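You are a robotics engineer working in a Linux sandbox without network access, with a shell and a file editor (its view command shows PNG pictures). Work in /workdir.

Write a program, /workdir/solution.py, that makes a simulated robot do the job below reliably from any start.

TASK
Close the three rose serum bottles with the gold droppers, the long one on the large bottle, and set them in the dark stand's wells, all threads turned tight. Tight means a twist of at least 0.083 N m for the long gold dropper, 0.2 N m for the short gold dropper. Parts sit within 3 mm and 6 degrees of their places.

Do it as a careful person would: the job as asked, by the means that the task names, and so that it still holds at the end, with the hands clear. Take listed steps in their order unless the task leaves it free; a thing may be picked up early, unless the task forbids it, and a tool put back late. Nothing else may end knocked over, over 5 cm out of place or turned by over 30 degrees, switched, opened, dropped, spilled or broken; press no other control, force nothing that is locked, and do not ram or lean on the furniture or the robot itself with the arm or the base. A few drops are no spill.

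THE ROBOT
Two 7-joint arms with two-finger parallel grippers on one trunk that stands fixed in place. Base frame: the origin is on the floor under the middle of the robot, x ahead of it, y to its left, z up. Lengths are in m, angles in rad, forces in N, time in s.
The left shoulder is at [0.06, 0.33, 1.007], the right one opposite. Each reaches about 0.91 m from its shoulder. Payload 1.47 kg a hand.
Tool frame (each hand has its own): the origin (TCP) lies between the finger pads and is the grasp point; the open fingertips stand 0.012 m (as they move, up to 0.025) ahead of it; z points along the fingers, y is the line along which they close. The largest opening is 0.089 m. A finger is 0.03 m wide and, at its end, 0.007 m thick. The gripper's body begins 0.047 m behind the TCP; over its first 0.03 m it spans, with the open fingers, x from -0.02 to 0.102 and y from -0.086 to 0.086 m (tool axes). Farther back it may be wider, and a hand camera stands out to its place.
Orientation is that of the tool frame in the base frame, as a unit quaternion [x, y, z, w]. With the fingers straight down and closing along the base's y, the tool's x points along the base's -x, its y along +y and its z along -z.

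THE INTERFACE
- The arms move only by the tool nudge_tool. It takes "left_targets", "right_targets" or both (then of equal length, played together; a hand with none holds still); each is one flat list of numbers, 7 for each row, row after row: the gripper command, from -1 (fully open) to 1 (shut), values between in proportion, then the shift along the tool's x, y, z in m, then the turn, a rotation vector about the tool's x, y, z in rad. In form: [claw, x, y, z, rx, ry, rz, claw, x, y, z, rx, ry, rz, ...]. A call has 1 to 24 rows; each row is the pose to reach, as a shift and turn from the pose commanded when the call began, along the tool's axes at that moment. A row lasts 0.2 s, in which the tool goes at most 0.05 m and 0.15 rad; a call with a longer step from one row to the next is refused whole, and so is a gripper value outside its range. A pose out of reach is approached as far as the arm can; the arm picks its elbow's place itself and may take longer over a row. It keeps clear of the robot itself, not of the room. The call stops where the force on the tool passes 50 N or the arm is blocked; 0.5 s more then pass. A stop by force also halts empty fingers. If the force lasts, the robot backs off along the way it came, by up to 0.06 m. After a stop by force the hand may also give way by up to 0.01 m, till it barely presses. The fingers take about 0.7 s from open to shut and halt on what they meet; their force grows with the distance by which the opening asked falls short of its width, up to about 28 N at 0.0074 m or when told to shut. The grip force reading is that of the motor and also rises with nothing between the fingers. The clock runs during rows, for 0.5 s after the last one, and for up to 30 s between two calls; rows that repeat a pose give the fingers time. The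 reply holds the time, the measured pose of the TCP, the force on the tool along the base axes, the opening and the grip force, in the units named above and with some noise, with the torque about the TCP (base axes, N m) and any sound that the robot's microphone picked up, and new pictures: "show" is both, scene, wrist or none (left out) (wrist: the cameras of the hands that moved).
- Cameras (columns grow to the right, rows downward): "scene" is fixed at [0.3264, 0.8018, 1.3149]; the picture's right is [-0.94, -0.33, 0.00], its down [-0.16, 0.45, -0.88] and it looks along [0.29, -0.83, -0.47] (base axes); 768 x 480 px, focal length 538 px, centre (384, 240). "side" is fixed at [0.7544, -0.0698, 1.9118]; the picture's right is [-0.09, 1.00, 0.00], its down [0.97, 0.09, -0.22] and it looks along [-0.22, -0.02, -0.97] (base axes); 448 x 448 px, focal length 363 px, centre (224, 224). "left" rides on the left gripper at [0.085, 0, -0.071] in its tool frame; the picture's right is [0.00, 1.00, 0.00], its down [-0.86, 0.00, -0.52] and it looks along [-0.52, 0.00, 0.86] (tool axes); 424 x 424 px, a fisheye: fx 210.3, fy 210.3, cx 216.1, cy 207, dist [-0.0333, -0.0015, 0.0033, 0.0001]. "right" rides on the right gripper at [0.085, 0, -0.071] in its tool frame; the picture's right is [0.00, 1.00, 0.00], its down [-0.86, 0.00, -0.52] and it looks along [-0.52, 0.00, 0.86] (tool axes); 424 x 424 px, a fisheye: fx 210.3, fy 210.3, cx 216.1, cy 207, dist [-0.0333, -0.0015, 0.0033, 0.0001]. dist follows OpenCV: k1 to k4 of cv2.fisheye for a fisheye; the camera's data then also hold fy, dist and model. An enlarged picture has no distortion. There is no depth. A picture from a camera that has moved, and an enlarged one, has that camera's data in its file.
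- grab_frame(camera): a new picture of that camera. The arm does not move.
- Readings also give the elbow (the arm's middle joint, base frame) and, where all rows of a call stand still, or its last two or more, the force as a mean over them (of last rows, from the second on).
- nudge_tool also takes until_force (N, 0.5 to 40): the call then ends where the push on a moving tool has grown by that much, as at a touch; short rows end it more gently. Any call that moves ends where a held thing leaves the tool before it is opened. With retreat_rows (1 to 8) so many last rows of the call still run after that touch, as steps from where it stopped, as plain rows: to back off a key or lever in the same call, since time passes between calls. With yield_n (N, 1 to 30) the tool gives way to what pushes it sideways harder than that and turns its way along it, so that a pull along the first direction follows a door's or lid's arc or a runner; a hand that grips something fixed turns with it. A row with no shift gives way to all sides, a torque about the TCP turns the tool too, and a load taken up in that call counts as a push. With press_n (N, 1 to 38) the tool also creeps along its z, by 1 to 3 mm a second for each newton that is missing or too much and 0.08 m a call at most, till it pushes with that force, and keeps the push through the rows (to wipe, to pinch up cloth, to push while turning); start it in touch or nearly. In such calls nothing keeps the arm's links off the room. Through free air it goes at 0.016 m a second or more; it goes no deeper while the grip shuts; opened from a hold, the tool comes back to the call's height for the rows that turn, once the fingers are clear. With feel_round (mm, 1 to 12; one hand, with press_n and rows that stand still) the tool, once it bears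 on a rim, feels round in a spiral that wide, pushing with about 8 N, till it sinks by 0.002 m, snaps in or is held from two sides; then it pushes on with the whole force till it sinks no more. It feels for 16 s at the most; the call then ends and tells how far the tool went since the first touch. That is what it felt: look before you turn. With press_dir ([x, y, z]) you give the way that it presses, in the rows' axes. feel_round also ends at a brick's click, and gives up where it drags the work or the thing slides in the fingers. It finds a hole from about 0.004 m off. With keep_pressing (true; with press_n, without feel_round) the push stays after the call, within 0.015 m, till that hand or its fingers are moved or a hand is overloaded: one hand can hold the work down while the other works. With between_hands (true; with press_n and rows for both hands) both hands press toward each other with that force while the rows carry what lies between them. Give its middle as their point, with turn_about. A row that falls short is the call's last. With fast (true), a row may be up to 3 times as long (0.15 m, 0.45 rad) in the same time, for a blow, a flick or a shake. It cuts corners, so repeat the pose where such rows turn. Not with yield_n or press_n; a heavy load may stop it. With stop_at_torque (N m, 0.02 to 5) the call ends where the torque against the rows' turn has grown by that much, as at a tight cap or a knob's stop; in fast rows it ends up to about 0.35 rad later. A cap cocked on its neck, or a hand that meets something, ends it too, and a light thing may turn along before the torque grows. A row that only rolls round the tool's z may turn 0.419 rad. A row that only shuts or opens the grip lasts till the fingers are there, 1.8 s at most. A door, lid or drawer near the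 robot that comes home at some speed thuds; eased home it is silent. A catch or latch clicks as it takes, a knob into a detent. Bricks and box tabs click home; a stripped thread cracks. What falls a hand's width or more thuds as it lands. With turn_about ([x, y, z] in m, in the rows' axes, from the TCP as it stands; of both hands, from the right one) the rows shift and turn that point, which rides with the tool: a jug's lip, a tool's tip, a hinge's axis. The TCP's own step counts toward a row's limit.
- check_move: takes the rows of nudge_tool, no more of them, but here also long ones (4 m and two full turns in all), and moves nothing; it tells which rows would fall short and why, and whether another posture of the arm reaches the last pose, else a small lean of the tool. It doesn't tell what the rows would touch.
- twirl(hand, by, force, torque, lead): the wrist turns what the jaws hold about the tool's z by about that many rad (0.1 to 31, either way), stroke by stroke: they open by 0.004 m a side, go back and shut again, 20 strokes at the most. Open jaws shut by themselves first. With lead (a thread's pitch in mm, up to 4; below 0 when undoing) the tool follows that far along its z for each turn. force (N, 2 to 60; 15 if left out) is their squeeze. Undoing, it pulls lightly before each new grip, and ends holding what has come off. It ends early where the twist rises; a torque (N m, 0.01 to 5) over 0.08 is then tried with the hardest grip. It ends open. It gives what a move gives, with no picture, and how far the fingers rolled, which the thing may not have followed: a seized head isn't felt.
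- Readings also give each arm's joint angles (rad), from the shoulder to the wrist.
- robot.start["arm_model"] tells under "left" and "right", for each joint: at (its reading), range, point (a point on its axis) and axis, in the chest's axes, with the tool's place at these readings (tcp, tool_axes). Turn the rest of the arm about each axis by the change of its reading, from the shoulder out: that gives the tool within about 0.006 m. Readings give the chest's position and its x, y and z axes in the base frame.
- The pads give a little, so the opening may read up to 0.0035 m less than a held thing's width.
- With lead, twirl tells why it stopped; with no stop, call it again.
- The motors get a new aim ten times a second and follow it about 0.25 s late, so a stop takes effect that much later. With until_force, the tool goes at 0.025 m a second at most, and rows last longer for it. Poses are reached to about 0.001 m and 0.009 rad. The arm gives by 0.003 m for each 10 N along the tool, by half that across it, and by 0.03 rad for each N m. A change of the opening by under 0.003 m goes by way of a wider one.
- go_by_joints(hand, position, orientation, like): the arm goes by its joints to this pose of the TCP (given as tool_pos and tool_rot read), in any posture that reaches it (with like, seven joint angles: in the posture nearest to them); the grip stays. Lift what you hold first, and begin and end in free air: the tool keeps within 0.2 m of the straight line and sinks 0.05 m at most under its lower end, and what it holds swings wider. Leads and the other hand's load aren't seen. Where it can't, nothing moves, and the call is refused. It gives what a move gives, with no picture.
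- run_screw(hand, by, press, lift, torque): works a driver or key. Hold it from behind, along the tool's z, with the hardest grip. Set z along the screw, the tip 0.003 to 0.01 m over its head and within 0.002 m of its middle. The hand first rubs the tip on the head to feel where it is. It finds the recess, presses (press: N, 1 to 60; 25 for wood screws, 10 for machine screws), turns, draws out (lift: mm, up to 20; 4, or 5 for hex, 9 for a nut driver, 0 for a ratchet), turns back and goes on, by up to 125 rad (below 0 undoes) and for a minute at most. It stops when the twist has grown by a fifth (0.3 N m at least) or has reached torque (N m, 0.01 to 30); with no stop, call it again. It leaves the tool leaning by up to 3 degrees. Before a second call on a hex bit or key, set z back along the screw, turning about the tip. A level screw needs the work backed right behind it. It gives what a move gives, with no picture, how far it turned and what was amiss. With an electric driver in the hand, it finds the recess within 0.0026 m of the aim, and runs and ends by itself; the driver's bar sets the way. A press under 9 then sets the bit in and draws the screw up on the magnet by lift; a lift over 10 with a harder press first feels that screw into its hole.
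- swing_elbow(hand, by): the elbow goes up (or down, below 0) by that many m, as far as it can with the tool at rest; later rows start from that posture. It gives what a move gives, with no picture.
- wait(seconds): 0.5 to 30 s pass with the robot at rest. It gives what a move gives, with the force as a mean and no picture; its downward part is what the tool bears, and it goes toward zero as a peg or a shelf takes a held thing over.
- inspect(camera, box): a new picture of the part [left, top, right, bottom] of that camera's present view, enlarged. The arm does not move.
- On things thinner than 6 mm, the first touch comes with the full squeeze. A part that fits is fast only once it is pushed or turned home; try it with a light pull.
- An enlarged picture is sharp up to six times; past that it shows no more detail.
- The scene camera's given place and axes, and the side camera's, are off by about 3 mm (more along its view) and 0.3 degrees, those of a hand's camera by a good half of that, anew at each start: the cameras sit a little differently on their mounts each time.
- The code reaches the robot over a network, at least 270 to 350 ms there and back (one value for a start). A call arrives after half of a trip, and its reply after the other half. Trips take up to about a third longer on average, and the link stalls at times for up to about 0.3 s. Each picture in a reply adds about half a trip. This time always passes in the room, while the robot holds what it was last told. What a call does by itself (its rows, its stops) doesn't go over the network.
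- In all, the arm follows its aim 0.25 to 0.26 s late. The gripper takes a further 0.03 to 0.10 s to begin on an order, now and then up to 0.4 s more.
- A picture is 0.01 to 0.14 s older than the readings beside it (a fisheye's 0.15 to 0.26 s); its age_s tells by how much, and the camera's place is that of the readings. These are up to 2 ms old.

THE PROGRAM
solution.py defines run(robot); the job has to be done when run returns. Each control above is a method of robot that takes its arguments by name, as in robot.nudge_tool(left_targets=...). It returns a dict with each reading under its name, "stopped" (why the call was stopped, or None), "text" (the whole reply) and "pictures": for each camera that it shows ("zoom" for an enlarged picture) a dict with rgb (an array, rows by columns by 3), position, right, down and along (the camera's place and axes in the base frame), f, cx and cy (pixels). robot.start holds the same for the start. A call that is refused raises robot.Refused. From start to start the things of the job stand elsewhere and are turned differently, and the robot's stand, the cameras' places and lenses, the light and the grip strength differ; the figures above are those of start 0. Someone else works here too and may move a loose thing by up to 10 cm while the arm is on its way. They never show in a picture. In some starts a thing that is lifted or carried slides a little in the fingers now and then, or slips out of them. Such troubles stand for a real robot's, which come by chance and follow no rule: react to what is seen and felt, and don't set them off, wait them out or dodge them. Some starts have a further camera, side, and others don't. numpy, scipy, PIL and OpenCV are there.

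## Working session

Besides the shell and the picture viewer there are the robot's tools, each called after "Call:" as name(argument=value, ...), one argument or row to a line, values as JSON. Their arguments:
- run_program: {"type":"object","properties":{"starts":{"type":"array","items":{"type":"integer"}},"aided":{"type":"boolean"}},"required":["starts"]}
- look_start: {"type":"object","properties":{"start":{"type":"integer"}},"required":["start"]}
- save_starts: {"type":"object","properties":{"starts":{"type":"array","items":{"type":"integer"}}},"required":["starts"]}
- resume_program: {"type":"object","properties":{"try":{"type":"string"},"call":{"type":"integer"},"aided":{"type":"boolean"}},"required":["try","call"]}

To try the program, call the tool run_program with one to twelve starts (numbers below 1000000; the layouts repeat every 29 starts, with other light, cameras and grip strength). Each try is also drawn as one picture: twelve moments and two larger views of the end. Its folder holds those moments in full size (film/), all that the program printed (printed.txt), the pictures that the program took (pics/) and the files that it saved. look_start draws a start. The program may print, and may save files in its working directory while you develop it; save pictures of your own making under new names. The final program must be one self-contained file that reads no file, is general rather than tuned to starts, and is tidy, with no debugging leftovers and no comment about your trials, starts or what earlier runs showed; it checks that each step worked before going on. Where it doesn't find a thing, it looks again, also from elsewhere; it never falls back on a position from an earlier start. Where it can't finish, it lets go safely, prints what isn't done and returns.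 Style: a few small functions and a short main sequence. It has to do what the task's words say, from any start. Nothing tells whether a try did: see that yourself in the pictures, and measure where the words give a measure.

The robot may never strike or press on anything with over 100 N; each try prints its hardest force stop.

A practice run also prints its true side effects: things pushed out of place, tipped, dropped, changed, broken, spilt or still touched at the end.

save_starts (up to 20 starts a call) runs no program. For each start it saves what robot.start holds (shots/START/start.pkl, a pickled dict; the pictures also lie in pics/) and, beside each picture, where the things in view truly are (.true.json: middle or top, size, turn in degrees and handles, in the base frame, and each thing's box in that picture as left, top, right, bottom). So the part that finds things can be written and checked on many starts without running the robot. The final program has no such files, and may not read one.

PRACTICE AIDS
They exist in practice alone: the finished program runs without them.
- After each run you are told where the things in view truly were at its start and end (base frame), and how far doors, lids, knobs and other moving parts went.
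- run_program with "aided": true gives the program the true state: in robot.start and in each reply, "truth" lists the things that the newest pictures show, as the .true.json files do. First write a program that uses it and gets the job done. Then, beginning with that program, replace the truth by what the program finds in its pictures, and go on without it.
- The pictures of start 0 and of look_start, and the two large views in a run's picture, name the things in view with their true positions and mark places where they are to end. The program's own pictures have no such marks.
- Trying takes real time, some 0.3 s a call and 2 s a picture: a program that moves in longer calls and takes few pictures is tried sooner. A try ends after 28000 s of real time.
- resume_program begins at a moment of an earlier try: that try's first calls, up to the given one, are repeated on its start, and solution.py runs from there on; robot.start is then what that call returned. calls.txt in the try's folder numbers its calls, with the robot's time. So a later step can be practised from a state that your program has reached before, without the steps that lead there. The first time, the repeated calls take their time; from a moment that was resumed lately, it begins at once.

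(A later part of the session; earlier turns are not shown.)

```bash
cd /workdir && cat src/b_vision.py src/c_arm.py
```

```text
# ---------------------------------------------------------------- seeing

CAMERA_MOUNT = np.array([0.085, 0.0, -0.0705])
CAMERA_AXES = np.array([[0, 1, 0], [-0.856, 0, -0.517], [-0.517, 0, 0.856]])
GOOD_FIT = 0.25


def yellow(r, g, b):
    return (g - b) / g - 0.5 * (r - g) / r


def red(r, g, b):
    return (r - g) / r


def dark(r, g, b):
    return -(r + g + b) / np.percentile(r + g + b, 90)


def project(lens, axes, eye, points):
    d = (np.asarray(points) - eye) @ axes.T
    if lens.get("model") == "fisheye":
        r = np.maximum(np.hypot(d[..., 0], d[..., 1]), 1e-9)
        angle = np.arctan2(r, d[..., 2])
        scale = np.polyval([*lens["dist"][::-1], 1], angle ** 2) * angle / r
    else:
        scale = 1 / d[..., 2]
    return d[..., :2] * (lens["f"] * scale)[..., None] + [lens["cx"] - 0.5, lens["cy"] - 0.5]


class View:
    """A hand camera's picture, with the camera's place in the frame of the tool readings."""

    def __init__(self, picture, tcp, mount):
        self.lens, self.tcp = picture, tcp
        self.axes = np.array([picture["right"], picture["down"], picture["along"]])
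        self.tool = Rot.from_matrix(self.axes.T @ CAMERA_AXES)
        self.eye = tcp + self.tool.apply(mount)
        self.rgb = picture["rgb"].astype(np.float32) + 4
        self.maps = {}
        self.sharpness, self.gap = (1.3, 2.5) if picture.get("model") == "fisheye" else (2.0, 5)

    def project(self, points):
        return project(self.lens, self.axes, self.eye, points)

    def shows(self, points):
        """Whether points lie inside the picture and clear of the open hand."""
        rays = (points - self.eye) @ self.tool.as_matrix()
        past_tool, aside = -rays[..., 0] / rays[..., 2], np.abs(rays[..., 1]) / rays[..., 2]
        inside = np.linalg.norm(self.project(points) - self.rgb.shape[0] / 2, axis=-1) < 200
        return inside & (rays[..., 2] > 0) & (past_tool < np.where(aside < 0.4, 1.8, 0.8))

    def sample(self, colour, pixels, blur=0.5):
        """A measure of colour at the pixels; nan outside the picture."""
        if (colour, blur) not in self.maps:
            channels = cv2.split(cv2.GaussianBlur(self.rgb, (0, 0), blur))
            self.maps[colour, blur] = colour(*channels).astype(np.float32)
        grid = pixels.reshape(-1, pixels.shape[-2], 2).astype(np.float32)
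        values = cv2.remap(self.maps[colour, blur], grid, None, cv2.INTER_LINEAR, borderValue=np.nan)
        return values.reshape(pixels.shape[:-1])

    def hull(self, corners):
        """The corners of a convex part that make its outline, their pixels, and each edge's length and normal."""
        corners = corners[cv2.convexHull(self.project(corners).astype(np.float32), returnPoints=False)[:, 0]]
        pixels = self.project(corners)
        edges = np.roll(pixels, -1, 0) - pixels
        lengths = np.linalg.norm(edges, axis=1) + 1e-9
        return corners, pixels, lengths, edges[:, ::-1] * [1, -1] / lengths[:, None]

    def covers(self, parts, pixels):
        covered = np.zeros(len(pixels), bool)
        for _, corners, _, normals in map(self.hull, parts):
            covered |= (pixels @ normals.T < (normals * corners).sum(1)).all(1)
        return covered

    def outline(self, parts, gap):
        """Points in space along the outline of some convex parts, and its normals in the picture."""
        points, normals = [], []
        for corners, _, lengths, outward in map(self.hull, parts):
            ends = np.r_[0, np.cumsum(lengths)]
            marks = np.arange(gap / 2, ends[-1], gap)
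            i = np.searchsorted(ends, marks) - 1
            share = ((marks - ends[i]) / lengths[i])[:, None]
            points.append(corners[i] * (1 - share) + np.roll(corners, -1, 0)[i] * share)
            normals.append(outward[i])
        points, normals = np.vstack(points), np.vstack(normals)
        free = ~self.covers(parts, self.project(points) + normals)
        return points[free], normals[free]

    def contrast(self, colour, points, normals, probe):
        """How clearly the colour drops across an outline, from -1 to 1."""
        pixels, blur = self.project(points), max(round(probe) / 2, 0.5)
        drop = self.sample(colour, pixels - probe * normals, blur) - self.sample(colour, pixels + probe * normals, blur)
        drop = np.nan_to_num(drop)
        return np.mean(drop / (np.abs(drop) + 0.15), -1)


def climb(score, spread, rounds=12, count=200):
    """The step that scores best, by the cross-entropy method.  score(steps, coarseness) rates many."""
    random = np.random.RandomState(0)
    best, cov = np.zeros(len(spread)), np.diag(np.square(spread))
    for i in range(rounds):
        steps = np.clip(np.vstack([best, random.multivariate_normal(best, cov, count)]), -3 * spread, 3 * spread)
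        elite = steps[np.argsort(-score(steps, (1 - i / (rounds - 1)) ** 2))[:count // 10]]
        best = elite[0] if i < 4 else elite[:5].mean(0)
        cov = 0.3 * cov + np.cov(elite.T)
    return best


def edges_of(thing, view, others=()):
    """(colour, points, normals) for each set of edges by which a thing shows in a view."""
    shape, teat = thing.shape(), [thing.world(part) for part in thing.kind.teat]
    points, normals = view.outline(shape, view.gap)
    if thing.kind is STAND:
        wells = [thing.world(lathe((radius, 18)) + [x, 0, 0]) for x, _, radius in WELLS]
        wells = [well for well in wells if all(flat_distance(other.pos, well.mean(0)) > 0.008 for other in others)]
        sets = [(red, points, normals)] + ([(dark, *view.outline(wells, view.gap))] if wells else [])
    else:
        heights = thing.local(points)[:, 2]
        keep = (heights > thing.kind.label_top) | ((heights < 0.005) & thing.lying)
        keep &= ~view.covers(teat, view.project(points))
        points, normals, sets = points[keep], normals[keep], []
        if teat:
            rim, outward = view.outline(teat, view.gap)
            on_collar = view.covers(shape, view.project(rim) + view.gap * outward)
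            points, normals = np.vstack([points, rim[on_collar]]), np.vstack([normals, -outward[on_collar]])
            if thing.lying and thing.kind in (SHORT, LONG) and not on_collar.all():
                sets.append((dark, rim[~on_collar], -outward[~on_collar]))
        sets.append((yellow, points, normals))
    hiding = [part for other in others if flat_distance(other.pos, thing.pos) < 0.2 for part in other.shape()]
    for i, (colour, points, normals) in enumerate(sets):
        pixels = view.project(points)
        seen = ~view.covers(hiding, pixels) & ((pixels > 0) & (pixels < len(view.rgb))).all(1)
        if seen.sum() > 8:
            sets[i] = colour, points[seen], normals[seen]
    return sets


def fit(thing, views, spread, others):
    """Shift and turn a thing till its outline suits the views; returns it and a score for each view.

    spread tells how far to search: three shifts and three turns."""
    spread = np.array(spread, float)
    for wide in (1.0, 0.2):
        edges = [edges_of(thing, view, others) for view in views]
        pivot = thing.centre

        def scores(steps, coarseness):
            turns = Rot.from_rotvec(steps[:, 3:]).as_matrix().transpose(0, 2, 1)
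            pivots = (pivot + steps[:, :3])[:, None]
            slack = 3 * spread[:3].max() * wide * coarseness
            return np.array([np.mean([view.contrast(colour, (points - pivot) @ turns + pivots, normals,
                                                    view.sharpness + slack * view.lens["f"])
                                      for colour, points, normals in sets], 0)
                             for view, sets in zip(views, edges)])

        step = climb(lambda *args: scores(*args).mean(0), spread * wide)
        turn = Rot.from_rotvec(step[3:])
        thing = replace(thing, pos=pivot + step[:3] + turn.apply(thing.pos - pivot), rot=turn * thing.rot)
    return thing, scores(step[None], 0)[:, 0]


def mount_error(views, opening):
    """How far a camera sits from its nominal place, from views of its open fingers, each in turn."""
    def plate(half_width, end, inner, outer):
        arc = np.linspace(0, np.pi / 2, 7)
        rim = [(half_width - 3 + 3 * np.cos(a), end - 3 + 3 * np.sin(a)) for a in arc] + [(half_width, -28)]
        return np.vstack([block((-x, x), (inner, outer), (z,)) for x, z in rim]) + [0, opening / 2, 0]

    edges = []
    for view, side in zip(views, (-1, 1) * len(views)):
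        finger = [plate(15.5, 12, 2, 7) * [1, side, 1], plate(14.5, 11, 0, 2) * [1, side, 1]]
        points, normals = view.outline([view.tool.apply(part) + view.tcp for part in finger], gap=3)
        at_end = view.tool.inv().apply(points - view.tcp)[:, 2] > 0.002
        edges.append((view, points[at_end], normals[at_end]))

    def score(steps, coarseness):
        return np.mean([view.contrast(dark, points - view.tool.apply(steps)[:, None], normals, 2 + 10 * coarseness)
                        for view, points, normals in edges], 0)

    return climb(score, np.full(3, 0.002), rounds=18)


class Survey:
    """Level maps of the table, pieced together from wide views."""
    CELL = 0.002
    X, Y = np.meshgrid(np.arange(0.33, 0.95, CELL), np.arange(-0.56, 0.64, CELL), indexing="ij")
    GRID = np.dstack([X, Y, np.zeros_like(X)])

    def __init__(self, views, board=None):
        self.views = views
        tones = self.layers(yellow, BOARD_TOP)
        self.board = board or self.rectangle(BOARD, np.nanmedian(tones, 0), BOARD_TOP, range(80, 101))
        self.casts = np.nanmedian(tones[:, self.board.covers(self.GRID)], 1)[:, None, None]

    def layers(self, colour, z):
        """Each view's colour at the height z; nan where the view does not show it."""
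        points = self.GRID + z * UP
        return np.array([np.where(view.shows(points), view.sample(colour, view.project(points)), np.nan)
                         for view in self.views])

    def rectangle(self, kind, values, z, degrees, band=0.012):
        """The rectangular thing across whose border the values drop most."""
        values = np.nan_to_num(values, nan=np.nanmedian(values)).astype(np.float32)
        cells = int((np.hypot(*kind.size) / 2 + band) / self.CELL)
        grid = np.mgrid[-cells:cells + 1, -cells:cells + 1, :1][..., 0].transpose(1, 2, 0) * self.CELL
        found = []
        for rot in map(spin, np.radians(degrees)):
            outside = (np.abs(grid @ rot.as_matrix())[..., :2] - kind.size / 2).max(-1)
            inner, outer = (outside <= 0) & (outside > -band), (outside > 0) & (outside < band)
            match = cv2.filter2D(values, -1, (inner / inner.sum() - outer / outer.sum()).astype(np.float32))
            i = np.unravel_index(match.argmax(), match.shape)
            found.append((match[i], Thing(self.GRID[i] + z * UP, rot, kind)))
        return max(found, key=lambda f: f[0])[1]

    def table_edge(self):
        """x of the table's front edge."""
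        beside = np.abs(self.Y[0] - self.board.pos[1]) < BOARD.size[0] / 2
        tones = [np.nanmedian(self.layers(colour, TABLE_TOP)[:, :, beside], (0, 2)) for colour in (dark, yellow)]
        drop = -np.gradient(gaussian_filter(np.nan_to_num(tones[0] + 2 * tones[1]), 1.5))
        gap = self.board.pos[0] - BOARD.size[1] / 2 - self.X[:, 0]
        return self.X[np.argmax(np.where((gap > 0.008) & (gap < 0.1), drop, -np.inf)), 0]

    def crate(self):
        """The light wooden crate of spare bottles behind the board."""
        z = TABLE_TOP + 0.022
        wood = np.nanmedian(self.layers(yellow, z) - self.casts + self.layers(red, z), 0)
        wood[self.X < self.board.pos[0] + BOARD.size[1] / 2] = np.nan
        return self.rectangle(CRATE, np.clip(wood, -0.1, 0.2), TABLE_TOP, range(84, 97, 2))

    def stand(self):
        z = BOARD_TOP + STAND.top
        wood = np.nanmedian(self.layers(red, z) - np.maximum(self.layers(yellow, z) - self.casts, 0) * 2, 0)
        guess = self.rectangle(STAND, wood, BOARD_TOP, range(0, 180, 3))
        views = [view for view in self.views if view.shows(guess.pos)] or self.views
        ways = [fit(way, views, [0.003] * 3 + [0, 0, 0.02], ()) for way in (guess, guess.turned(np.pi))]
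        return max(ways, key=lambda way: way[1].sum())[0]

    def rack(self):
        black = np.nanmedian(self.layers(dark, BOARD_TOP + 0.006) - 3 * self.layers(red, BOARD_TOP + 0.006), 0)
        black[flat_distance(self.GRID, self.board.pos) > 0.42] = np.nan
        black[self.X < self.board.pos[0] - BOARD.size[1] / 2 - 0.03] = np.nan
        return self.rectangle(RACK, black, BOARD_TOP, range(0, 180, 3))

    def amber_spots(self, heights, zone):
        """Places in the zone where the views agree on something amber at these heights, clearest first."""
        levels = []
        for z in heights:
            layers = np.sort(self.layers(yellow, z) - self.casts, 0)
            count = np.isfinite(layers).sum(0)
            levels.append(np.where(count >= 5, layers[1], np.where(count >= 2, layers[0], 0)))
        amber = gaussian_filter(np.mean(np.clip(levels, 0, 0.3), 0) * zone, 1.5)
        peaks = (amber == maximum_filter(amber, 11)) & (amber > 0.03)
        return self.GRID[peaks][np.argsort(-amber[peaks])]

    def rated(self, guesses, spread, others):
        """The guesses fitted to the views that show them, the best first, without hopeless ones."""
        found = []
        for guess in guesses:
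            views = [view for view in self.views if view.shows(guess.centre)]
            if len(views) > 1:
                thing, scores = fit(guess, views, spread, others)
                found.append((np.mean(scores), thing))
        return best_first((score, thing) for score, thing in found if score > 0.15)


# ---------------------------------------------------------------- the arms

FINGERS_DOWN = Rot.from_quat([0, 1, 0, 0])
OPEN = 0.089
HOME_JOINTS = [-0.55, -0.3, 0.0, 2.05, 0.0, 1.35, 0.0]
SIDE_JOINTS = [0.8, 0.1, 0.2, 2.5, -2.4, 1.2, -0.2]
SIDE_GATE = Pose(np.array([0.45, 0.0, 1.04]), spin(-0.15) * tip(-1.4) * FINGERS_DOWN)


def fingertips(opening):
    """How far the fingertips stand ahead of the TCP."""
    return np.sqrt(0.055 ** 2 - (opening / 2 - 0.009) ** 2) - 0.03


def hand_boxes(opening):
    """The room that a hand takes up, as boxes in the tool frame."""
    gap, end = 500 * opening, 1000 * fingertips(opening)
    finger = np.array([[(-15, 15), (gap, gap + 7.5), (end - 10, end)], [(-16, 16), (gap, gap + 14), (-45, end - 10)]])
    other_finger = finger.copy()
    other_finger[:, 1] = -finger[:, 1, ::-1]
    links = min(gap + 51, 87)
    return np.vstack([finger, other_finger, [
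        [(-18, 18), (-links, links), (-90, -42)],
        [(-28, 28), (-52, 52), (-150, -47)],
        [(-57, 0), (-19, 19), (-130, -84)],
        [(72, 111), (-14, 14), (-103, -66)],
        [(28, 85), (-8, 8), (-150, -85)],
        [(-45, 45), (-45, 45), (-290, -150)]]]) / 1000


@dataclass
class Grip:
    """How a thing sits between the fingers."""
    origin: np.ndarray                # of the thing, in the tool frame
    pitch: float                      # of the hand against the thing's axis, toward the camera
    width: float

    @classmethod
    def on(cls, kind, pitch, depth=0.007):
        across = abs(pitch) > 0.6
        height, width = (kind.waist, 2 * kind.radius) if across else (kind.grip_from + depth, kind.grip_width)
        axis = (tip(pitch) * FINGERS_DOWN).inv().apply(UP)
        return cls((fingertips(width) - depth) * UP - height * axis, pitch, width)

    @property
    def opening(self):
        return self.width + 0.014

    def tool(self, place, turn):
        rot = place.rot * spin(turn) * tip(self.pitch) * FINGERS_DOWN
        return Pose(place.pos - rot.apply(self.origin), rot)

    def thing(self, tool):
        return Pose(tool.world(self.origin), tool.rot * (tip(self.pitch) * FINGERS_DOWN).inv())

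    def as_found(self, tool, thing):
        """The grip that the fingers make of a thing that stands so in the hand."""
        axis = tool.rot.inv().apply(thing.axis)
        middle = (self.origin @ tool.rot.inv().apply(self.thing(tool).axis))
        centre = tool.local(thing.at(-middle)) * [1, 0, 1]
        pitch = np.arctan2(axis[0], -axis[2])
        return Grip(centre + middle * (tip(pitch) * FINGERS_DOWN).inv().apply(UP), pitch, self.width)


class Arm:
    def __init__(self, robot, side, readings):
        self.robot, self.side, self.readings = robot, side, readings
        self.sign = 1 if side == "left" else -1
        self.shoulder = np.array([0.06, 0.33 * self.sign, 1.007])
        self.home = self.above(np.array([0.36, 0.52 * self.sign, 1.08]), np.pi)
        self.lens = robot.start["pictures"][side]
        self.mount = CAMERA_MOUNT
        self.opening = OPEN
        self.shunned = []

    def call(self, control, **arguments):
        reply = getattr(self.robot, control)(**arguments)
        self.readings.update(reply)
        return reply

    def read(self, name):
        return self.readings[f"{self.side}_{name}"]

    @property
    def pose(self):
        return Pose(np.array(self.read("tool_pos")), Rot.from_quat(self.read("tool_rot")))

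    @property
    def sideways(self):
        """Whether the arm is in its posture for holding from the side, with the camera below."""
        return self.pose.rot.apply([1, 0, 0])[2] < -0.7

    @property
    def loaded(self):
        return self.opening == 0 and self.read("gripper_width") > 0.003

    @property
    def pressing(self):
        return self.read("contact_force")[2] > 2.5

    def bearing(self, pos):
        return np.arctan2(*(pos - self.shoulder)[1::-1])

    def attitude(self, pose):
        """The hand's roll and its lean against the arm; the roll cannot pass 0 or a full turn."""
        turn = spin(-self.bearing(pose.pos)) * pose.rot * FINGERS_DOWN.inv()
        roll = 2 * np.arctan2(*turn.as_quat()[2:]) % (2 * np.pi)
        return np.r_[roll, (turn * spin(-roll)).as_rotvec()[:2]]

    def roll(self, pose):
        return self.attitude(pose)[0]

    def above(self, pos, roll, *lean):
        leaning = Rot.from_rotvec([*lean, 0] if lean else [0, 0, 0])
        return Pose(pos, spin(self.bearing(pos)) * leaning * spin(roll) * FINGERS_DOWN)

    def reaches(self, pose):
        """Whether the arm gets there without stretching out, rolling too far or straightening its wrist."""
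        wrist = pose.at(-0.247) - self.shoulder
        stretch = np.hypot(wrist @ pose.axis, np.linalg.norm(np.cross(wrist, pose.axis)) - 0.076)
        outward, aside, _ = spin(-self.bearing(pose.pos)).apply(pose.axis)
        rolled = self.roll(pose) - np.pi
        roll_is_free = abs(rolled) < 2.6 and abs(rolled + 1.3 * aside) < 2.75
        return 0.24 < stretch < 0.635 and roll_is_free and -0.52 < outward < 0.35

    def path(self, start, end, step, bend=0.0):
        """Poses along a line that is straight or bent to one side, easing off toward its end."""
        ends = [np.r_[pose.pos, self.attitude(pose)] for pose in (start, end)]
        change = ends[1] - ends[0]
        nearest = min(flat_distance(pos, self.shoulder) for pos in np.linspace(start.pos, end.pos, 5))
        swing = abs(change[3]) + flat_distance(end.pos, start.pos) / nearest + np.linalg.norm(change[4:])
        count = int(np.ceil(1.2 * max((np.linalg.norm(change[:3]) + 2 * abs(bend)) / step, swing / 0.145, 1e-3)))
        shares = np.arange(1, count + 1) / count
        shares += 0.2 * np.sin(np.pi * shares) / np.pi
        rows = ends[0] + np.outer(shares, change)
        rows[:, :3] += np.outer(np.sin(np.pi * shares), spin(np.arctan2(change[1], change[0])).apply([0, bend, 0]))
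        return [self.above(row[:3], *row[3:]) for row in rows]

    def play(self, poses, **options):
        """Run through the poses; returns why the arm stopped early, if it did."""
        base, claw = self.pose, float(np.clip(1 - 2 * self.opening / OPEN, -1, 1))
        for first in range(0, len(poses), 24):
            part = poses[first:first + 24]
            rows = [[claw, *base.local(pose.pos), *(base.rot.inv() * pose.rot).as_rotvec()] for pose in part]
            stopped = self.call("nudge_tool", **{f"{self.side}_targets": np.ravel(rows).tolist()}, **options)["stopped"]
            if stopped:
                return stopped
            base = part[-1]

    def follow(self, poses, **options):
        """Go through free air; returns whether the hand got to the last pose."""
        stopped = self.play(poses + poses[-1:], **options)
        if stopped:
            raise Trouble(f"the {self.side} hand was stopped on its way ({stopped})")
        return np.linalg.norm(self.pose.pos - poses[-1].pos) < 0.005

    def move(self, pose, step=0.04, **options):
        if not any(self.follow(self.path(self.pose, pose, step), **options) for _ in range(2)):
            raise Trouble(f"the {self.side} hand could not reach its place")

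    def creep(self, pose, step=0.005):
        """Go slowly near things, giving up at a touch."""
        self.move(pose, step, until_force=5)

    def come_down(self, pose):
        """Go to a pose from above; one that the hand does not get to is shunned from then on."""
        self.shunned.append(pose)
        self.move(pose.at_level(max(TRAVEL_Z, pose.pos[2] + 0.04)))
        self.creep(pose)
        self.shunned.pop()

    def shuns(self, pose):
        return any(flat_distance(pose.pos, bad.pos) < 0.02 and (bad.rot.inv() * pose.rot).magnitude() < 0.2
                   for bad in self.shunned)

    def feel(self, z, step=0.0012):
        """Go down toward the height z till a touch; returns whether there was one."""
        return bool(self.play(self.path(self.pose, self.pose.at_level(z), step), until_force=3)) or self.pressing

    def feel_round(self):
        """Press down lightly and search for the way in."""
        down = self.pose.rot.inv().apply(-UP).tolist()
        self.play([self.pose] * 3, press_n=5, feel_round=3, press_dir=down)

    def settle(self, pose, point=(0, 0, 0)):
        """Correct the hand's place till a point of the tool frame is where it is at the given pose."""
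        for _ in range(3):
            now = self.pose
            error = pose.world(point) - now.world(point)
            if np.linalg.norm(error) < 0.0006 or self.pressing or self.play([now.shifted(error)] * 2, until_force=5):
                break

    def open_to(self, opening):
        self.opening = min(opening, OPEN)
        self.play([self.pose])

    def rise(self):
        """Go straight up; a leaning hand that gets no higher is straightened."""
        pose = self.pose.at_level(TRAVEL_Z)
        if self.pose.pos[2] < TRAVEL_Z - 0.002 and not self.follow(self.path(self.pose, pose, 0.025)):
            self.move(self.above(pose.pos, self.roll(pose)))

    def change_posture(self, pose, joints):
        self.call("go_by_joints", hand=self.side, position=pose.pos.tolist(), orientation=pose.rot.as_quat().tolist(),
                  like=joints)

    def go_home(self):
        if np.linalg.norm(self.pose.pos - self.home.pos) < 0.01:
            return
        self.rise()
        self.follow(self.path(self.pose, SIDE_GATE if self.sideways else self.home, 0.04))
        if np.abs(np.subtract(self.read("joint angles"), HOME_JOINTS)).max() > 0.4:
            self.change_posture(self.home, HOME_JOINTS)

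    def wide_view(self):
        return View(self.call("grab_frame", camera=self.side)["pictures"][self.side], self.pose.pos, self.mount)

    def close_view(self, points, margin=20):
        """An enlarged picture of some points in space."""
        pose = self.pose
        pixels = project(self.lens, CAMERA_AXES @ pose.rot.as_matrix().T, pose.world(self.mount), points)
        size = self.lens["rgb"].shape[0]
        half = np.clip(np.ptp(pixels, axis=0).max() / 2 + margin, 36, size / 2)
        centre = np.clip((pixels.min(0) + pixels.max(0)) / 2, half, size - half)
        picture = self.call("inspect", camera=self.side, box=[int(v) for v in (*(centre - half), *(centre + half))])
        return View(picture["pictures"]["zoom"], self.pose.pos, self.mount)

    def finger_views(self):
        return [self.close_view(self.pose.world([[0, y, 0]]), margin=40) for y in (-0.048, 0.048)]
```

```bash
cd /workdir && ls runs | tail -30; ls runs/020_start58 runs/020_start58/film; cat runs/020_start58/printed.txt; cat devtail.py
```

```text
013_start10
013_start12
013_start4
014_start50
014_start51
015_start22
016_start1
016_start10
016_start12
016_start4
017_start13
017_start17
017_start2
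017_start5
018_start5
019_start15
019_start17
019_start9
020_start58
020_start59
020_start60
020_start61
020_start62
020_start63
020_start64
020_start65
020_start66
020_start67
020_start68
020_start69
runs/020_start58:
calls.txt
film
film.png
pics
printed.txt
solution.py

runs/020_start58/film:
00_0s.png
01_54s.png
02_147s.png
03_239s.png
04_407s.png
05_640s.png
06_995s.png
07_1231s.png
08_1519s.png
09_1874s.png
10_2566s.png
11_2922s.png
Trouble: some of the work is left
Trouble: the stand is not where it was
Trouble: the stand is not where it was
Trouble: the stand is not where it was
Trouble: the stand is not where it was
Trouble: the stand is not where it was
Trouble: the stand is not where it was
Trouble: the small bottle did not go home
Not done: a long dropper was not found; a large bottle is not closed tight; a large bottle is not in its well; a small bottle is not in its well; a small bottle is not in its well


# ================================================================ development tracing
import pickle as _pk, time as _tm, traceback as _tb, builtins as _bi
np.set_printoptions(precision=4, suppress=True, linewidth=200)
_S = dict(n=0, truth={}, seen={}, k=0, log=None, time=0)
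def _log(*a):
    _bi.print(*a, file=_S['log'], flush=True)
def print(*a):
    _bi.print(f"[{_S['n']}]", *a); _log('PRINT', *a)
_NAMES = ('small rose', 'large rose', 'short gold', 'long gold', 'dark wood', 'pipette h')
def _true_pose(t):
    c = np.array(t['centre']); return c
def _note_truth(o):
    T = o.get('truth')
    if T is None: return
    T = T['things'] if isinstance(T, dict) else T
    _S['now'] = [t for t in T if t['name'].startswith(_NAMES)]
    _S['all'] = T
    for t in _S['now']:
        _S['seen'][(t['name'], tuple(t['centre']))] = t
class _Proxy:
    def __init__(s, r):
        s.r = r; s.start = dict(r.start); s.Refused = r.Refused
        if not {'left', 'right'} <= set(s.start.get('pictures') or ()):
            s.start.update(r.wait(seconds=0.5)); s.start['pictures'] = {h: r.grab_frame(camera=h)['pictures'][h] for h in ('left', 'right')}
        s.last = dict(s.start); _note_truth(r.start)
    def __getattr__(s, name):
        def f(**k):
            try: o = getattr(s.r, name)(**k)
            except Exception as e:
                _log('REFUSED', name, str(e)[:300]); raise
            _S['n'] += 1; s.last.update(o); _S['last'] = s.last
            if o.get('pictures'): _note_truth(o)
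            h = k.get('hand') or k.get('camera') or ('left' if 'left_targets' in k else 'right')
            if name in ('inspect', 'grab_frame'):
                _log(_S['n'], name, h, 'T', [(t['name'][:7], t['centre'], t['tilt']) for t in _S.get('now', [])]); return o
            g = lambda x: o.get(h + '_' + x, s.last.get(h + '_' + x))
            rows = len(k.get(h + '_targets', [])) // 7
            ex = [l for l in o['text'].split('\n') if not l.startswith(('left', 'right', 'chest', 'time_s'))]
            _log(_S['n'], f"t={o.get('time_s')}", name[:6], h[0], rows, {a: b for a, b in k.items() if a in ('until_force', 'by', 'torque', 'press_n')} or '', 'p', g('tool_pos'), 'F', g('contact_force'),
                 'T', g('wrist_torque'), 'w', g('gripper_width'), 'q', np.round(g('joint angles'), 1).tolist(), 'ez', g('elbow')[2], ex or '')
            return o
        return f
def _pack(v):
    lens = dict(v.lens); lens['rgb'] = cv2.imencode('.png', lens['rgb'])[1]
    return lens, v.tcp, v.tool.inv().apply(v.eye - v.tcp)
def _dump(name, obj):
    _S['k'] += 1; fn = f"d{_S['n']:03d}_{_S['k']:03d}_{name}.pkl"; _pk.dump(obj, open(fn, 'wb')); return fn
def _kname(k): return next(n for n, v in dict(SMALL=SMALL, LARGE=LARGE, SHORT=SHORT, LONG=LONG, STAND=STAND, RACK=RACK, CSMALL=CAPPED[SMALL], CLARGE=CAPPED[LARGE]).items() if v is k)
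def _vs_truth(th):
    key = {'small bottle': 'small rose', 'large bottle': 'large rose', 'short dropper': 'short gold', 'long dropper': 'long gold', 'stand': 'dark wood'}[th.kind.name]
    mid = {'small rose': .029, 'large rose': .056, 'short gold': -.010, 'long gold': -.036, 'dark wood': .01}[key]
    c = th.at(mid); T = [t for t in _S.get('now', []) if t['name'].startswith(key)]
    if not T: return ''
    t = min(T, key=lambda t: np.linalg.norm(c - t['centre']))
    return f"err {np.round((c - t['centre']) * 1000, 1)} true {t['centre']} tilt {t['tilt']} yaw {t['yaw']}"
_fit = fit
def fit(thing, views, spread, *a, **k):
    found, sc = _fit(thing, views, spread, *a, **k)
    if views[0].lens.get('model') != 'fisheye':
        fn = _dump('fit', dict(kind=_kname(thing.kind), pos=thing.pos, rot=thing.rot, views=[_pack(v) for v in views], spread=spread, found=(found.pos, found.rot), scores=sc, truth=_S.get('now')))
        _log('   FIT', _kname(thing.kind), found.pos, 'moved', np.round((found.pos - thing.pos) * 1000, 1), 'tilt %.1f' % np.degrees(found.tilt), 'sc', sc.round(2), _vs_truth(found), fn[:8])
    return found, sc
_wide = wide_views
def wide_views(*a, **k):
    _S['seen'] = {}; v = _wide(*a, **k); _dump('wide', dict(views=[_pack(x) for x in v], truth=list(_S['seen'].values()))); return v
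_me = mount_error
def mount_error(views, o):
    e = _me(views, o); _dump('mount', dict(views=[_pack(x) for x in views], o=o)); _log('   MOUNT', e * 1000); return e
def _traced(name):
    f = globals()[name]
    def g(*a, **k):
        d = [f"{x.kind.name}@{x.pos}" if isinstance(x, Thing) else f"->{x.pos}" for x in [getattr(y, 'end', y) for y in a] if isinstance(x, Pose)] + [f'pitch {np.degrees(y.grip.pitch):.0f}' for y in a if isinstance(y, Plan)]
        _log('>>', name, *d, f'cpu {_tm.process_time():.0f}')
        try: return f(*a, **k)
        except Trouble as e:
            _log('!!', name, e); raise
    globals()[name] = g
for _n in ('look_round', 'transfer', 'hold', 'screw_tight', 'let_go', 'carry', 'set_down', 'stand_up', 'park_one', 'close_bottle', 'fill_wells', 'check_result', 'search'): _traced(_n)
_lr = look_round
def look_round(arms, bench):
    _lr(arms, bench)
    _log('   BENCH board', bench.board.pos, 'edge %.3f' % bench.edge, 'crate', bench.crate.pos, 'rack', bench.rack.pos, 'stand', bench.stand.pos, 'missing', [k.name for k in bench.missing()])
    for t in bench.bottles + bench.droppers: _log('   FOUND', _kname(t.kind), t.pos, 'tilt %.0f' % np.degrees(t.tilt), t.tight)
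_run = run
def run(robot):
    _S['log'] = open('log.txt', 'w')
    try: _run(_Proxy(robot))
    except Exception:
        _log(_tb.format_exc()); _bi.print(_tb.format_exc()[-900:])
    _log('END cpu', _tm.process_time())
```

View /workdir/runs/020_start58/film/07_1231s.png

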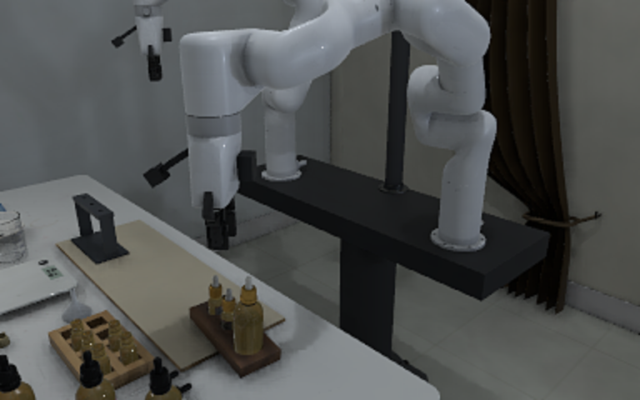

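View /workdir/runs/020_start58/film.png

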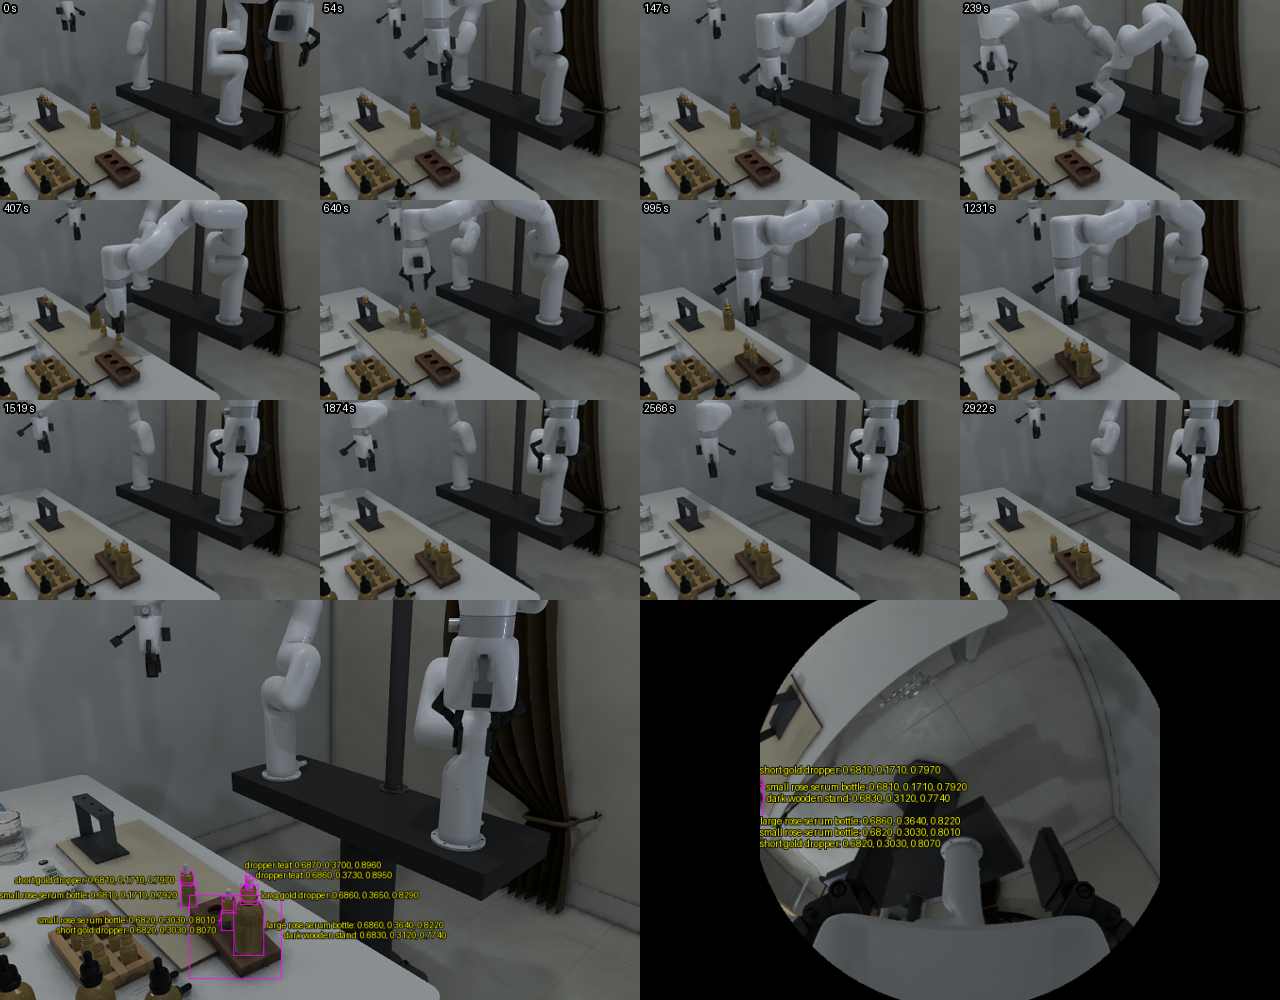

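```bash
cd /workdir && ls runs/020_start58/pics | head -20; ls runs/020_start58/pics | wc -l; head -c 600 runs/020_start58/calls.txt; wc -l runs/020_start58/calls.txt; ls shots | tr '\n' ' '; cat simplan.py
```

```text
000_left.json
000_left.png
000_right.json
000_right.png
000_scene.json
000_scene.png
000_side.json
000_side.png
006_zoom.json
006_zoom.png
007_zoom.json
007_zoom.png
011_zoom.json
011_zoom.png
012_zoom.json
012_zoom.png
017_zoom.json
017_zoom.png
018_zoom.json
018_zoom.png
908
1 3.5 s go_by_joints
2 7.2 s go_by_joints
3 12.4 s nudge_tool
4 12.7 s inspect
5 13.3 s inspect
6 19.1 s nudge_tool
7 20.6 s nudge_tool
8 20.9 s inspect
9 21.4 s inspect
10 26.8 s nudge_tool
11 31.9 s nudge_tool
12 32.2 s inspect
13 32.7 s inspect
14 38.5 s nudge_tool
15 40.2 s nudge_tool
16 40.5 s inspect
17 41.1 s inspect
18 46.5 s nudge_tool
19 48.1 s go_by_joints
20 51.1 s nudge_tool
21 51.5 s grab_frame
22 53.7 s nudge_tool
23 54.1 s grab_frame
24 56.6 s nudge_tool
25 57.0 s grab_frame
26 62.9 s nudge_tool
27 64.2 s nudge_tool
28 64.7 s grab_frame
29 67.6 s nudge_tool
30 68.0 s grab_frame1263 runs/020_start58/calls.txt
0 1 10 11 12 13 14 15 16 17 18 19 2 20 21 22 23 24 25 26 27 28 29 3 30 31 32 33 34 35 36 37 38 39 4 5 6 7 8 9 import sys,glob,json,time,types
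exec(''.join(open(f).read() for f in sorted(glob.glob('src/[a-z]_*.py'))))
def truth(s):
    seen={}
    for f in glob.glob(f'shots/{s}/pics/*.true.json'):
        for t in json.load(open(f))['things']: seen[(t['name'],tuple(t.get('centre',t.get('top',[]))))]=t
    return list(seen.values())
def build(s):
    T=truth(s); g=lambda n:[t for t in T if t['name'].startswith(n)]
    lo=g('long')[0]; rp=np.r_[lo['centre'][:2],BOARD_TOP]; rr=spin(np.radians(lo['yaw']+180))
    board=Thing(rp-rr.apply([-.2,-.035,0]),rr,BOARD); edge=board.pos[0]-.1-.04
    st=g('dark')[0]; crate=Thing(np.array([edge+.325,board.pos[1]+.18,TABLE_TOP]),spin(np.pi/2),CRATE); b=Bench()
    for t in g('small rose')+g('large rose'):
        th=Thing(np.r_[t['centre'][:2],t['foot_top_z'][0]],kind=SMALL if 'small' in t['name'] else LARGE)
        if t['tilt']:
            a=tip(np.radians(t['tilt'])).apply(UP); th.put(np.array(t['centre'])-.029*a,a); crate.pos[0]=th.pos[0]+.082
        b.bottles.append(th)
    b.furnish(types.SimpleNamespace(board=board,table_edge=lambda:edge,crate=lambda:crate,rack=lambda:Thing(rp,rr,RACK),
        stand=lambda:Thing(np.r_[st['centre'][:2],st['foot_top_z'][0]],spin(np.radians(st['yaw'])),STAND)))
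    b.droppers=[Thing(b.rack.world([x,0,RACK.top]),kind=SHORT if x else LONG) for x in RACK_SLOTS]
    return b
rob=types.SimpleNamespace(start={'pictures':{'left':0,'right':0}})
arms=[Arm(rob,h,{}) for h in('left','right')]
O=[]; WAYS=[]
def transfer(bench,arms,choice,thing,goal):
    p=plan_transfer(bench,choice,thing,goal); into=thing in bench.droppers; rim=isinstance(goal,Hole)
    if not p: raise Trouble('noplan '+thing.kind.name)
    p.arm.readings.update({p.arm.side+'_tool_pos':p.pick.pos,p.arm.side+'_tool_rot':p.pick.rot.as_quat()}); w=best_route(bench,p)
    hs=[(p.grip.thing(t).at(thing.kind.bottom)[2]-BOARD_TOP)*1000 for t in w]; WAYS.append((thing.kind,[p.grip.thing(t).pos for t in w],bench.obstacles(thing)))
    O.append(f"{thing.kind.name[:2]}:{p.arm.side[0]}{np.degrees(p.grip.pitch):.0f}[{hs[0]:.0f},{max(hs):.0f},n{len(w)}]"+('' if into else 'W' if rim else f"@{goal.pos[1]:.2f}")); thing.put(goal.pos,goal.axis); return p.arm
measure=let_go=nearest_arm=lambda *a:None
def hold(b,arms,x): O.append(f"H{plan_hold(b,arms,x,x)[0]*1000:.0f}")
def screw_tight(b,a,x): x.tight=True
_p=park_one
def park_one(*a): O.append('PARK'); _p(*a)
def sim(b):
    O.clear()
    try: stand_up(b,arms); close_bottles(b,arms); fill_wells(b,arms)
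    except Trouble as e: O.append(f'TROUBLE {e}')
    return ' '.join(O+b.unfinished())
if __name__=='__main__':
    for s in map(int,sys.argv[1:]):
        t=time.time(); print(s,sim(build(s)),f'{time.time()-t:.0f}s',flush=True)
```

```bash
cd /workdir && ls runs | tr '\n' ' '; echo; grep -H -i "slipped\|did not come to rest\|did not go home" runs/*/printed.txt | sed 's/runs.//; s/.printed.txt//' | cut -c1-130 | head -70
```

```text
003_start1 004_start1 005_start1 006_start0 006_start15 006_start23 006_start8 007_start1 007_start4 008_start1 008_start4 009_start1 009_start4 010_start0 010_start11 010_start15 010_start19 010_start2 010_start21 010_start23 010_start28 010_start5 010_start7 010_start8 010_start9 011_start32 011_start35 011_start39 011_start41 011_start42 011_start43 011_start45 011_start46 011_start47 011_start49 011_start8 011_start9 012_start23 012_start32 012_start39 012_start45 012_start8 013_start1 013_start10 013_start12 013_start4 014_start50 014_start51 015_start22 016_start1 016_start10 016_start12 016_start4 017_start13 017_start17 017_start2 017_start5 018_start5 019_start15 019_start17 019_start9 020_start58 020_start59 020_start60 020_start61 020_start62 020_start63 020_start64 020_start65 020_start66 020_start67 020_start68 020_start69 
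008_start4:[105] Trouble: the short dropper did not go home
010_start8:[228] Trouble: the large bottle did not go home
016_start12:[717] Trouble: the short dropper did not go home
016_start4:[143] Trouble: the short dropper did not go home
016_start4:[534] Trouble: the long dropper did not come to rest
017_start13:[202] Trouble: the small bottle did not come to rest
018_start5:[3] the large bottle slipped out of the fingers
019_start15:[412] Trouble: the small bottle did not come to rest
019_start9:[413] Trouble: the small bottle did not come to rest
019_start9:[507] Trouble: the small bottle did not come to rest
019_start9:[602] Trouble: the small bottle did not come to rest
019_start9:[693] Trouble: the small bottle did not come to rest
019_start9:[785] Trouble: the small bottle did not come to rest
019_start9:[884] Trouble: the small bottle did not come to rest
020_start58:Trouble: the small bottle did not go home
```

```bash
cd /workdir && nproc && (for s in $(seq 0 28); do echo $s; done | xargs -P 4 -n 1 python simplan.py 2>/dev/null | sort -n | cut -c1-330)
```

```text
2
0 sm:l0[15,15,n7]@0.10 H12 sh:r5[158,177,n22] sm:l0[12,18,n30]@-0.09 H9 sh:r5[138,138,n9] la:l0[15,15,n3]@0.00 H12 lo:r5[137,147,n13] sm:l0[31,55,n14]W sm:l0[56,117,n27]W la:l0[30,121,n23]W 18s
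1 sm:r0[15,15,n2]@-0.02 H12 sh:r0[137,157,n15] sm:l5[15,15,n13]@0.05 H12 sh:r0[136,136,n13] la:l0[15,40,n32]@-0.09 H12 lo:r0[137,147,n8] sm:l0[31,55,n11]W sm:l5[31,52,n16]W la:l0[31,55,n15]W 14s
2 H11 sh:r0[158,178,n24] la:l15[15,40,n24]@-0.17 H12 lo:r5[137,147,n12] PARK sm:l5[30,30,n7]@0.01 sm:l0[15,15,n9]@0.11 H12 sh:r5[138,138,n21] sm:r5[31,52,n13]W sm:r5[32,75,n8]W la:r5[31,124,n15]W 17s
3 sm:l0[15,40,n36]@-0.04 H9 sh:r0[136,139,n12] sm:r0[15,15,n3]@0.03 H11 sh:r0[136,138,n11] la:l0[15,100,n34]@-0.12 H12 lo:r0[137,147,n8] sm:l0[30,55,n18]W sm:r0[33,54,n7]W la:l0[30,121,n20]W 14s
4 sm:l0[15,15,n10]@0.13 H12 sh:r0[159,177,n31] sm:l0[15,40,n26]@-0.06 H11 sh:r0[136,138,n11] H12 lo:r0[137,147,n18] sm:r0[31,55,n12]W sm:r0[31,104,n10]W la:r0[31,54,n10]W 13s
5 sm:r0[15,15,n3]@-0.07 H12 sh:r0[138,138,n24] sm:l0[17,18,n24]@0.08 H12 sh:r0[138,138,n22] la:l0[15,40,n16]@-0.00 H11 lo:r0[137,147,n19] sm:r0[30,54,n8]W sm:l0[31,54,n10]W la:r0[31,55,n16]W 14s
6 sm:l0[15,40,n20]@0.11 H12 sh:r0[139,139,n27] sm:l0[15,15,n4]@0.04 H12 sh:r0[139,139,n10] la:l0[15,80,n24]@-0.04 H12 lo:r0[137,147,n8] sm:l0[33,54,n7]W sm:l0[31,121,n13]W la:l0[31,55,n13]W 14s
7 sm:l0[15,15,n11]@0.06 H12 sh:r0[137,157,n15] sm:l0[15,15,n13]@0.15 H12 sh:r0[136,136,n14] PARK sm:l0[30,30,n6]@0.06 la:l0[15,15,n19]@0.08 H12 lo:r0[137,147,n12] sm:l0[31,55,n14]W sm:l0[31,119,n17]W la:l0[30,120,n18]W 18s
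8 sm:l80[67,83,n32]@-0.14 sm:r15[15,15,n6]@0.01 H12 sh:r0[136,156,n14] sm:r0[15,15,n3]@-0.16 H11 sh:r5[136,139,n12] la:l0[15,40,n35]@-0.07 H12 lo:r5[137,147,n8] sm:l0[31,55,n12]W sm:l10[111,172,n25]W la:l0[31,55,n14]W 23s
9 H11 sh:r0[136,156,n14] sm:l10[35,40,n29]@0.01 H11 sh:r0[136,139,n12] la:l10[15,100,n23]@-0.13 H12 lo:r0[137,147,n8] sm:l5[31,54,n10]W sm:l0[52,54,n5]W la:l15[31,101,n16]W 13s
10 sm:l0[15,15,n6]@0.02 H12 sh:r0[138,138,n21] sm:l0[15,15,n7]@0.09 H12 sh:r5[136,137,n15] la:l0[15,40,n33]@-0.06 H12 lo:r5[137,147,n10] sm:l10[31,55,n11]W sm:r20[31,55,n11]W la:l10[30,52,n25]W 20s
11 sm:r0[15,15,n8]@0.12 H12 sh:r0[157,177,n37] la:r0[15,15,n3]@0.02 H12 lo:r0[157,177,n19] PARK sm:r0[15,15,n4]@0.11 PARK la:l0[30,30,n6]@0.03 PARK sm:l0[30,30,n7]@0.17 sm:r0[15,15,n6]@0.13 H10 sh:r0[138,138,n23] sm:l0[30,55,n24]W sm:l0[31,52,n13]W la:l0[30,76,n19]W 20s
12 sm:r0[15,15,n6]@-0.00 H11 sh:r0[136,156,n14] sm:l0[15,40,n24]@0.06 H10 sh:r5[136,139,n12] la:l0[15,80,n20]@-0.08 H12 lo:r5[137,147,n8] sm:l0[31,55,n11]W sm:l0[31,54,n10]W la:l0[30,121,n23]W 19s
13 sm:l0[15,40,n19]@0.02 H10 sh:r0[137,138,n18] sm:l0[15,80,n28]@-0.15 H11 sh:r0[136,138,n11] la:l0[15,40,n36]@-0.06 H12 lo:r0[137,147,n8] sm:r0[51,54,n8]W sm:r0[112,173,n20]W la:l0[30,55,n9]W 17s
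14 sm:l5[15,15,n12]@-0.01 H12 sh:r0[138,138,n24] sm:l0[70,130,n26]@-0.08 H12 sh:r0[136,138,n11] la:l10[15,15,n26]@-0.16 H12 lo:r0[137,147,n9] sm:l0[31,55,n11]W sm:r0[31,52,n12]W la:l10[30,121,n33]W 13s
15 sm:l0[15,15,n7]@0.12 H12 sh:r5[159,179,n28] sm:l15[17,42,n27]@-0.11 H12 sh:r0[136,138,n11] la:r15[20,40,n22]@-0.19 H12 lo:r0[137,147,n9] sm:r5[31,55,n12]W sm:r10[31,55,n16]W la:r0[31,55,n12]W 13s
16 sm:l0[15,15,n5]@0.14 H12 sh:r0[138,158,n26] sm:l0[15,100,n22]@0.01 H12 sh:r0[139,139,n10] la:l0[15,40,n27]@-0.07 H12 lo:r0[137,147,n8] sm:l0[32,55,n9]W sm:l0[30,54,n7]W la:l5[31,121,n17]W 15s
17 sm:r0[15,15,n21]@-0.09 H9 sh:r0[136,155,n13] la:l0[15,15,n3]@0.00 H12 lo:r0[157,177,n15] sm:l0[15,15,n35]@-0.20 H10 sh:r0[139,139,n10] sm:l0[30,52,n27]W sm:r0[30,114,n26]W la:l0[30,52,n30]W 17s
18 sm:l0[15,15,n3]@0.02 H12 sh:r5[137,157,n15] sm:l0[15,40,n24]@-0.04 H10 sh:r10[136,137,n14] la:l10[20,100,n22]@-0.12 H12 lo:r10[137,147,n8] sm:l0[30,55,n9]W sm:l5[30,52,n19]W la:l10[31,52,n16]W 22s
19 sm:l0[15,15,n3]@0.07 H12 sh:r0[138,138,n25] sm:l0[15,15,n5]@-0.01 H12 sh:r0[136,138,n11] la:l0[15,15,n36]@-0.09 H12 lo:r0[137,147,n9] sm:r0[55,134,n26]W sm:r15[30,135,n37]W la:r0[30,44,n16]W 18s
20 sm:r15[15,15,n7]@-0.02 H11 sh:r0[136,139,n12] sm:l0[15,15,n5]@0.17 H12 sh:r0[138,138,n22] la:r0[15,15,n2]@0.07 H12 lo:r0[137,147,n13] sm:l0[30,52,n30]W sm:l0[31,52,n14]W la:l0[30,52,n21]W 14s
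21 sm:l0[15,15,n7]@0.11 H12 sh:r5[159,179,n28] sm:r0[15,15,n3]@-0.01 H12 sh:r0[137,138,n16] PARK sm:r5[30,30,n10]@-0.00 PARK sm:r0[30,30,n7]@-0.06 la:l10[15,15,n15]@0.01 H12 lo:r0[137,147,n19] sm:r5[30,55,n21]W sm:r0[31,121,n15]W la:r0[31,55,n13]W 16s
22 sm:l5[15,15,n8]@-0.05 H12 sh:r0[136,156,n14] sm:l0[15,15,n6]@0.02 H12 sh:r0[136,139,n12] la:l0[15,15,n17]@0.10 H12 lo:r5[137,147,n18] sm:l5[31,54,n10]W sm:r5[31,55,n12]W la:l0[30,55,n9]W 20s
23 sm:l60[61,61,n25]@-0.01 sm:r0[15,15,n6]@0.00 H12 sh:r0[137,157,n15] sm:l0[15,40,n20]@0.07 H12 sh:r0[136,136,n13] la:l0[15,40,n36]@-0.08 H12 lo:r0[137,147,n8] sm:l0[31,54,n10]W sm:l0[33,54,n7]W la:l0[31,52,n14]W 16s
24 sm:r5[15,15,n5]@-0.11 H12 sh:r0[156,156,n14] sm:l0[15,15,n20]@0.01 H12 sh:r0[136,137,n15] la:l15[15,80,n31]@-0.19 H12 lo:r5[137,147,n8] sm:l10[31,55,n14]W sm:l15[31,55,n17]W la:r5[31,55,n14]W 17s
25 sm:l0[15,40,n14]@0.00 H10 sh:r0[136,156,n14] sm:l5[15,80,n37]@-0.17 H11 sh:r0[136,138,n11] la:l0[15,40,n29]@-0.08 H12 lo:r0[137,147,n8] sm:r0[33,54,n7]W sm:r0[72,152,n21]W la:l0[31,121,n17]W 16s
26 sm:r0[15,15,n4]@-0.02 H12 sh:r0[158,176,n20] sm:l0[15,15,n4]@-0.09 H12 sh:r0[136,136,n13] la:l0[15,15,n10]@0.06 H12 lo:r0[137,147,n22] sm:r0[31,54,n10]W sm:r0[31,55,n11]W la:l5[31,54,n10]W 11s
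27 sm:l0[15,15,n6]@0.11 H12 sh:r0[137,138,n18] sm:l0[15,25,n14]@-0.06 H11 sh:r10[136,139,n12] la:l0[15,40,n29]@0.03 H12 lo:r5[137,147,n8] sm:l0[31,55,n14]W sm:l0[111,172,n25]W la:l0[30,55,n20]W 16s
28 sm:l0[15,55,n21]@0.14 H12 sh:r0[138,138,n20] sm:l0[15,100,n14]@0.07 H11 sh:r0[138,138,n9] la:l0[20,100,n17]@-0.01 H12 lo:r0[137,147,n8] sm:l0[30,55,n9]W sm:l0[31,54,n10]W la:l0[30,52,n27]W 11s
```

```bash
cd /workdir && grep -H -i "stopped on its way" runs/*/printed.txt | sed 's/runs.//; s/.printed.txt//' | cut -c1-150 | grep -v "^01[6-9]" | head -40; cat runs/020_start63/printed.txt; grep -n "" runs/020_start63/calls.txt | sed -n 70,100p | tr '\n' ';'
```

```text
012_start45:[267] Trouble: the left hand was stopped on its way (stopped in row 1 (left hand): the held thing left the tool; the commanded pose is now
012_start45:[323] Trouble: the left hand was stopped on its way (stopped in row 9 (left hand): the held thing left the tool; the commanded pose is now
013_start1:[683] Trouble: the left hand was stopped on its way (stopped in row 13 (left hand): the force on the tool changed by as much as was asked; 
013_start12:[449] Trouble: the right hand was stopped on its way (stopped in row 4 (right hand): the force on the tool changed by as much as was asked
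015_start22:[75] Trouble: the right hand was stopped on its way (stopped in row 9 (right hand): the held thing left the tool; the commanded pose is no
020_start62:Trouble: the left hand was stopped on its way (stopped in row 10 (left hand): the held thing left the tool; the commanded pose is now the 
020_start63:Trouble: the left hand was stopped on its way (stopped in row 8 (left hand): the held thing left the tool; the commanded pose is now the m
020_start66:Trouble: the right hand was stopped on its way (stopped in row 7 (right hand): the held thing left the tool; the commanded pose is now the
Trouble: the left hand was stopped on its way (stopped in row 8 (left hand): the held thing left the tool; the commanded pose is now the measured one)
70:70 174.2 s nudge_tool;71:71 175.9 s nudge_tool;72:72 178.2 s nudge_tool;73:73 180.6 s nudge_tool;74:74 181.8 s nudge_tool;75:75 184.1 s nudge_tool;76:76 188.3 s nudge_tool;77:77 189.9 s go_by_joints;78:78 192.8 s nudge_tool;79:79 193.1 s grab_frame;80:80 195.4 s nudge_tool;81:81 195.7 s grab_frame;82:82 198.1 s nudge_tool;83:83 198.5 s grab_frame;84:84 204.3 s nudge_tool;85:85 205.6 s nudge_tool;86:86 205.9 s grab_frame;87:87 208.7 s nudge_tool;88:88 209.1 s grab_frame;89:89 214.9 s nudge_tool;90:90 216.8 s nudge_tool;91:91 218.6 s go_by_joints;92:92 221.5 s nudge_tool;93:93 221.8 s grab_frame;94:94 224.1 s nudge_tool;95:95 224.4 s grab_frame;96:96 226.9 s nudge_tool;97:97 227.2 s grab_frame;98:98 233.0 s nudge_tool;99:99 234.3 s nudge_tool;100:100 234.6 s grab_frame;
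```

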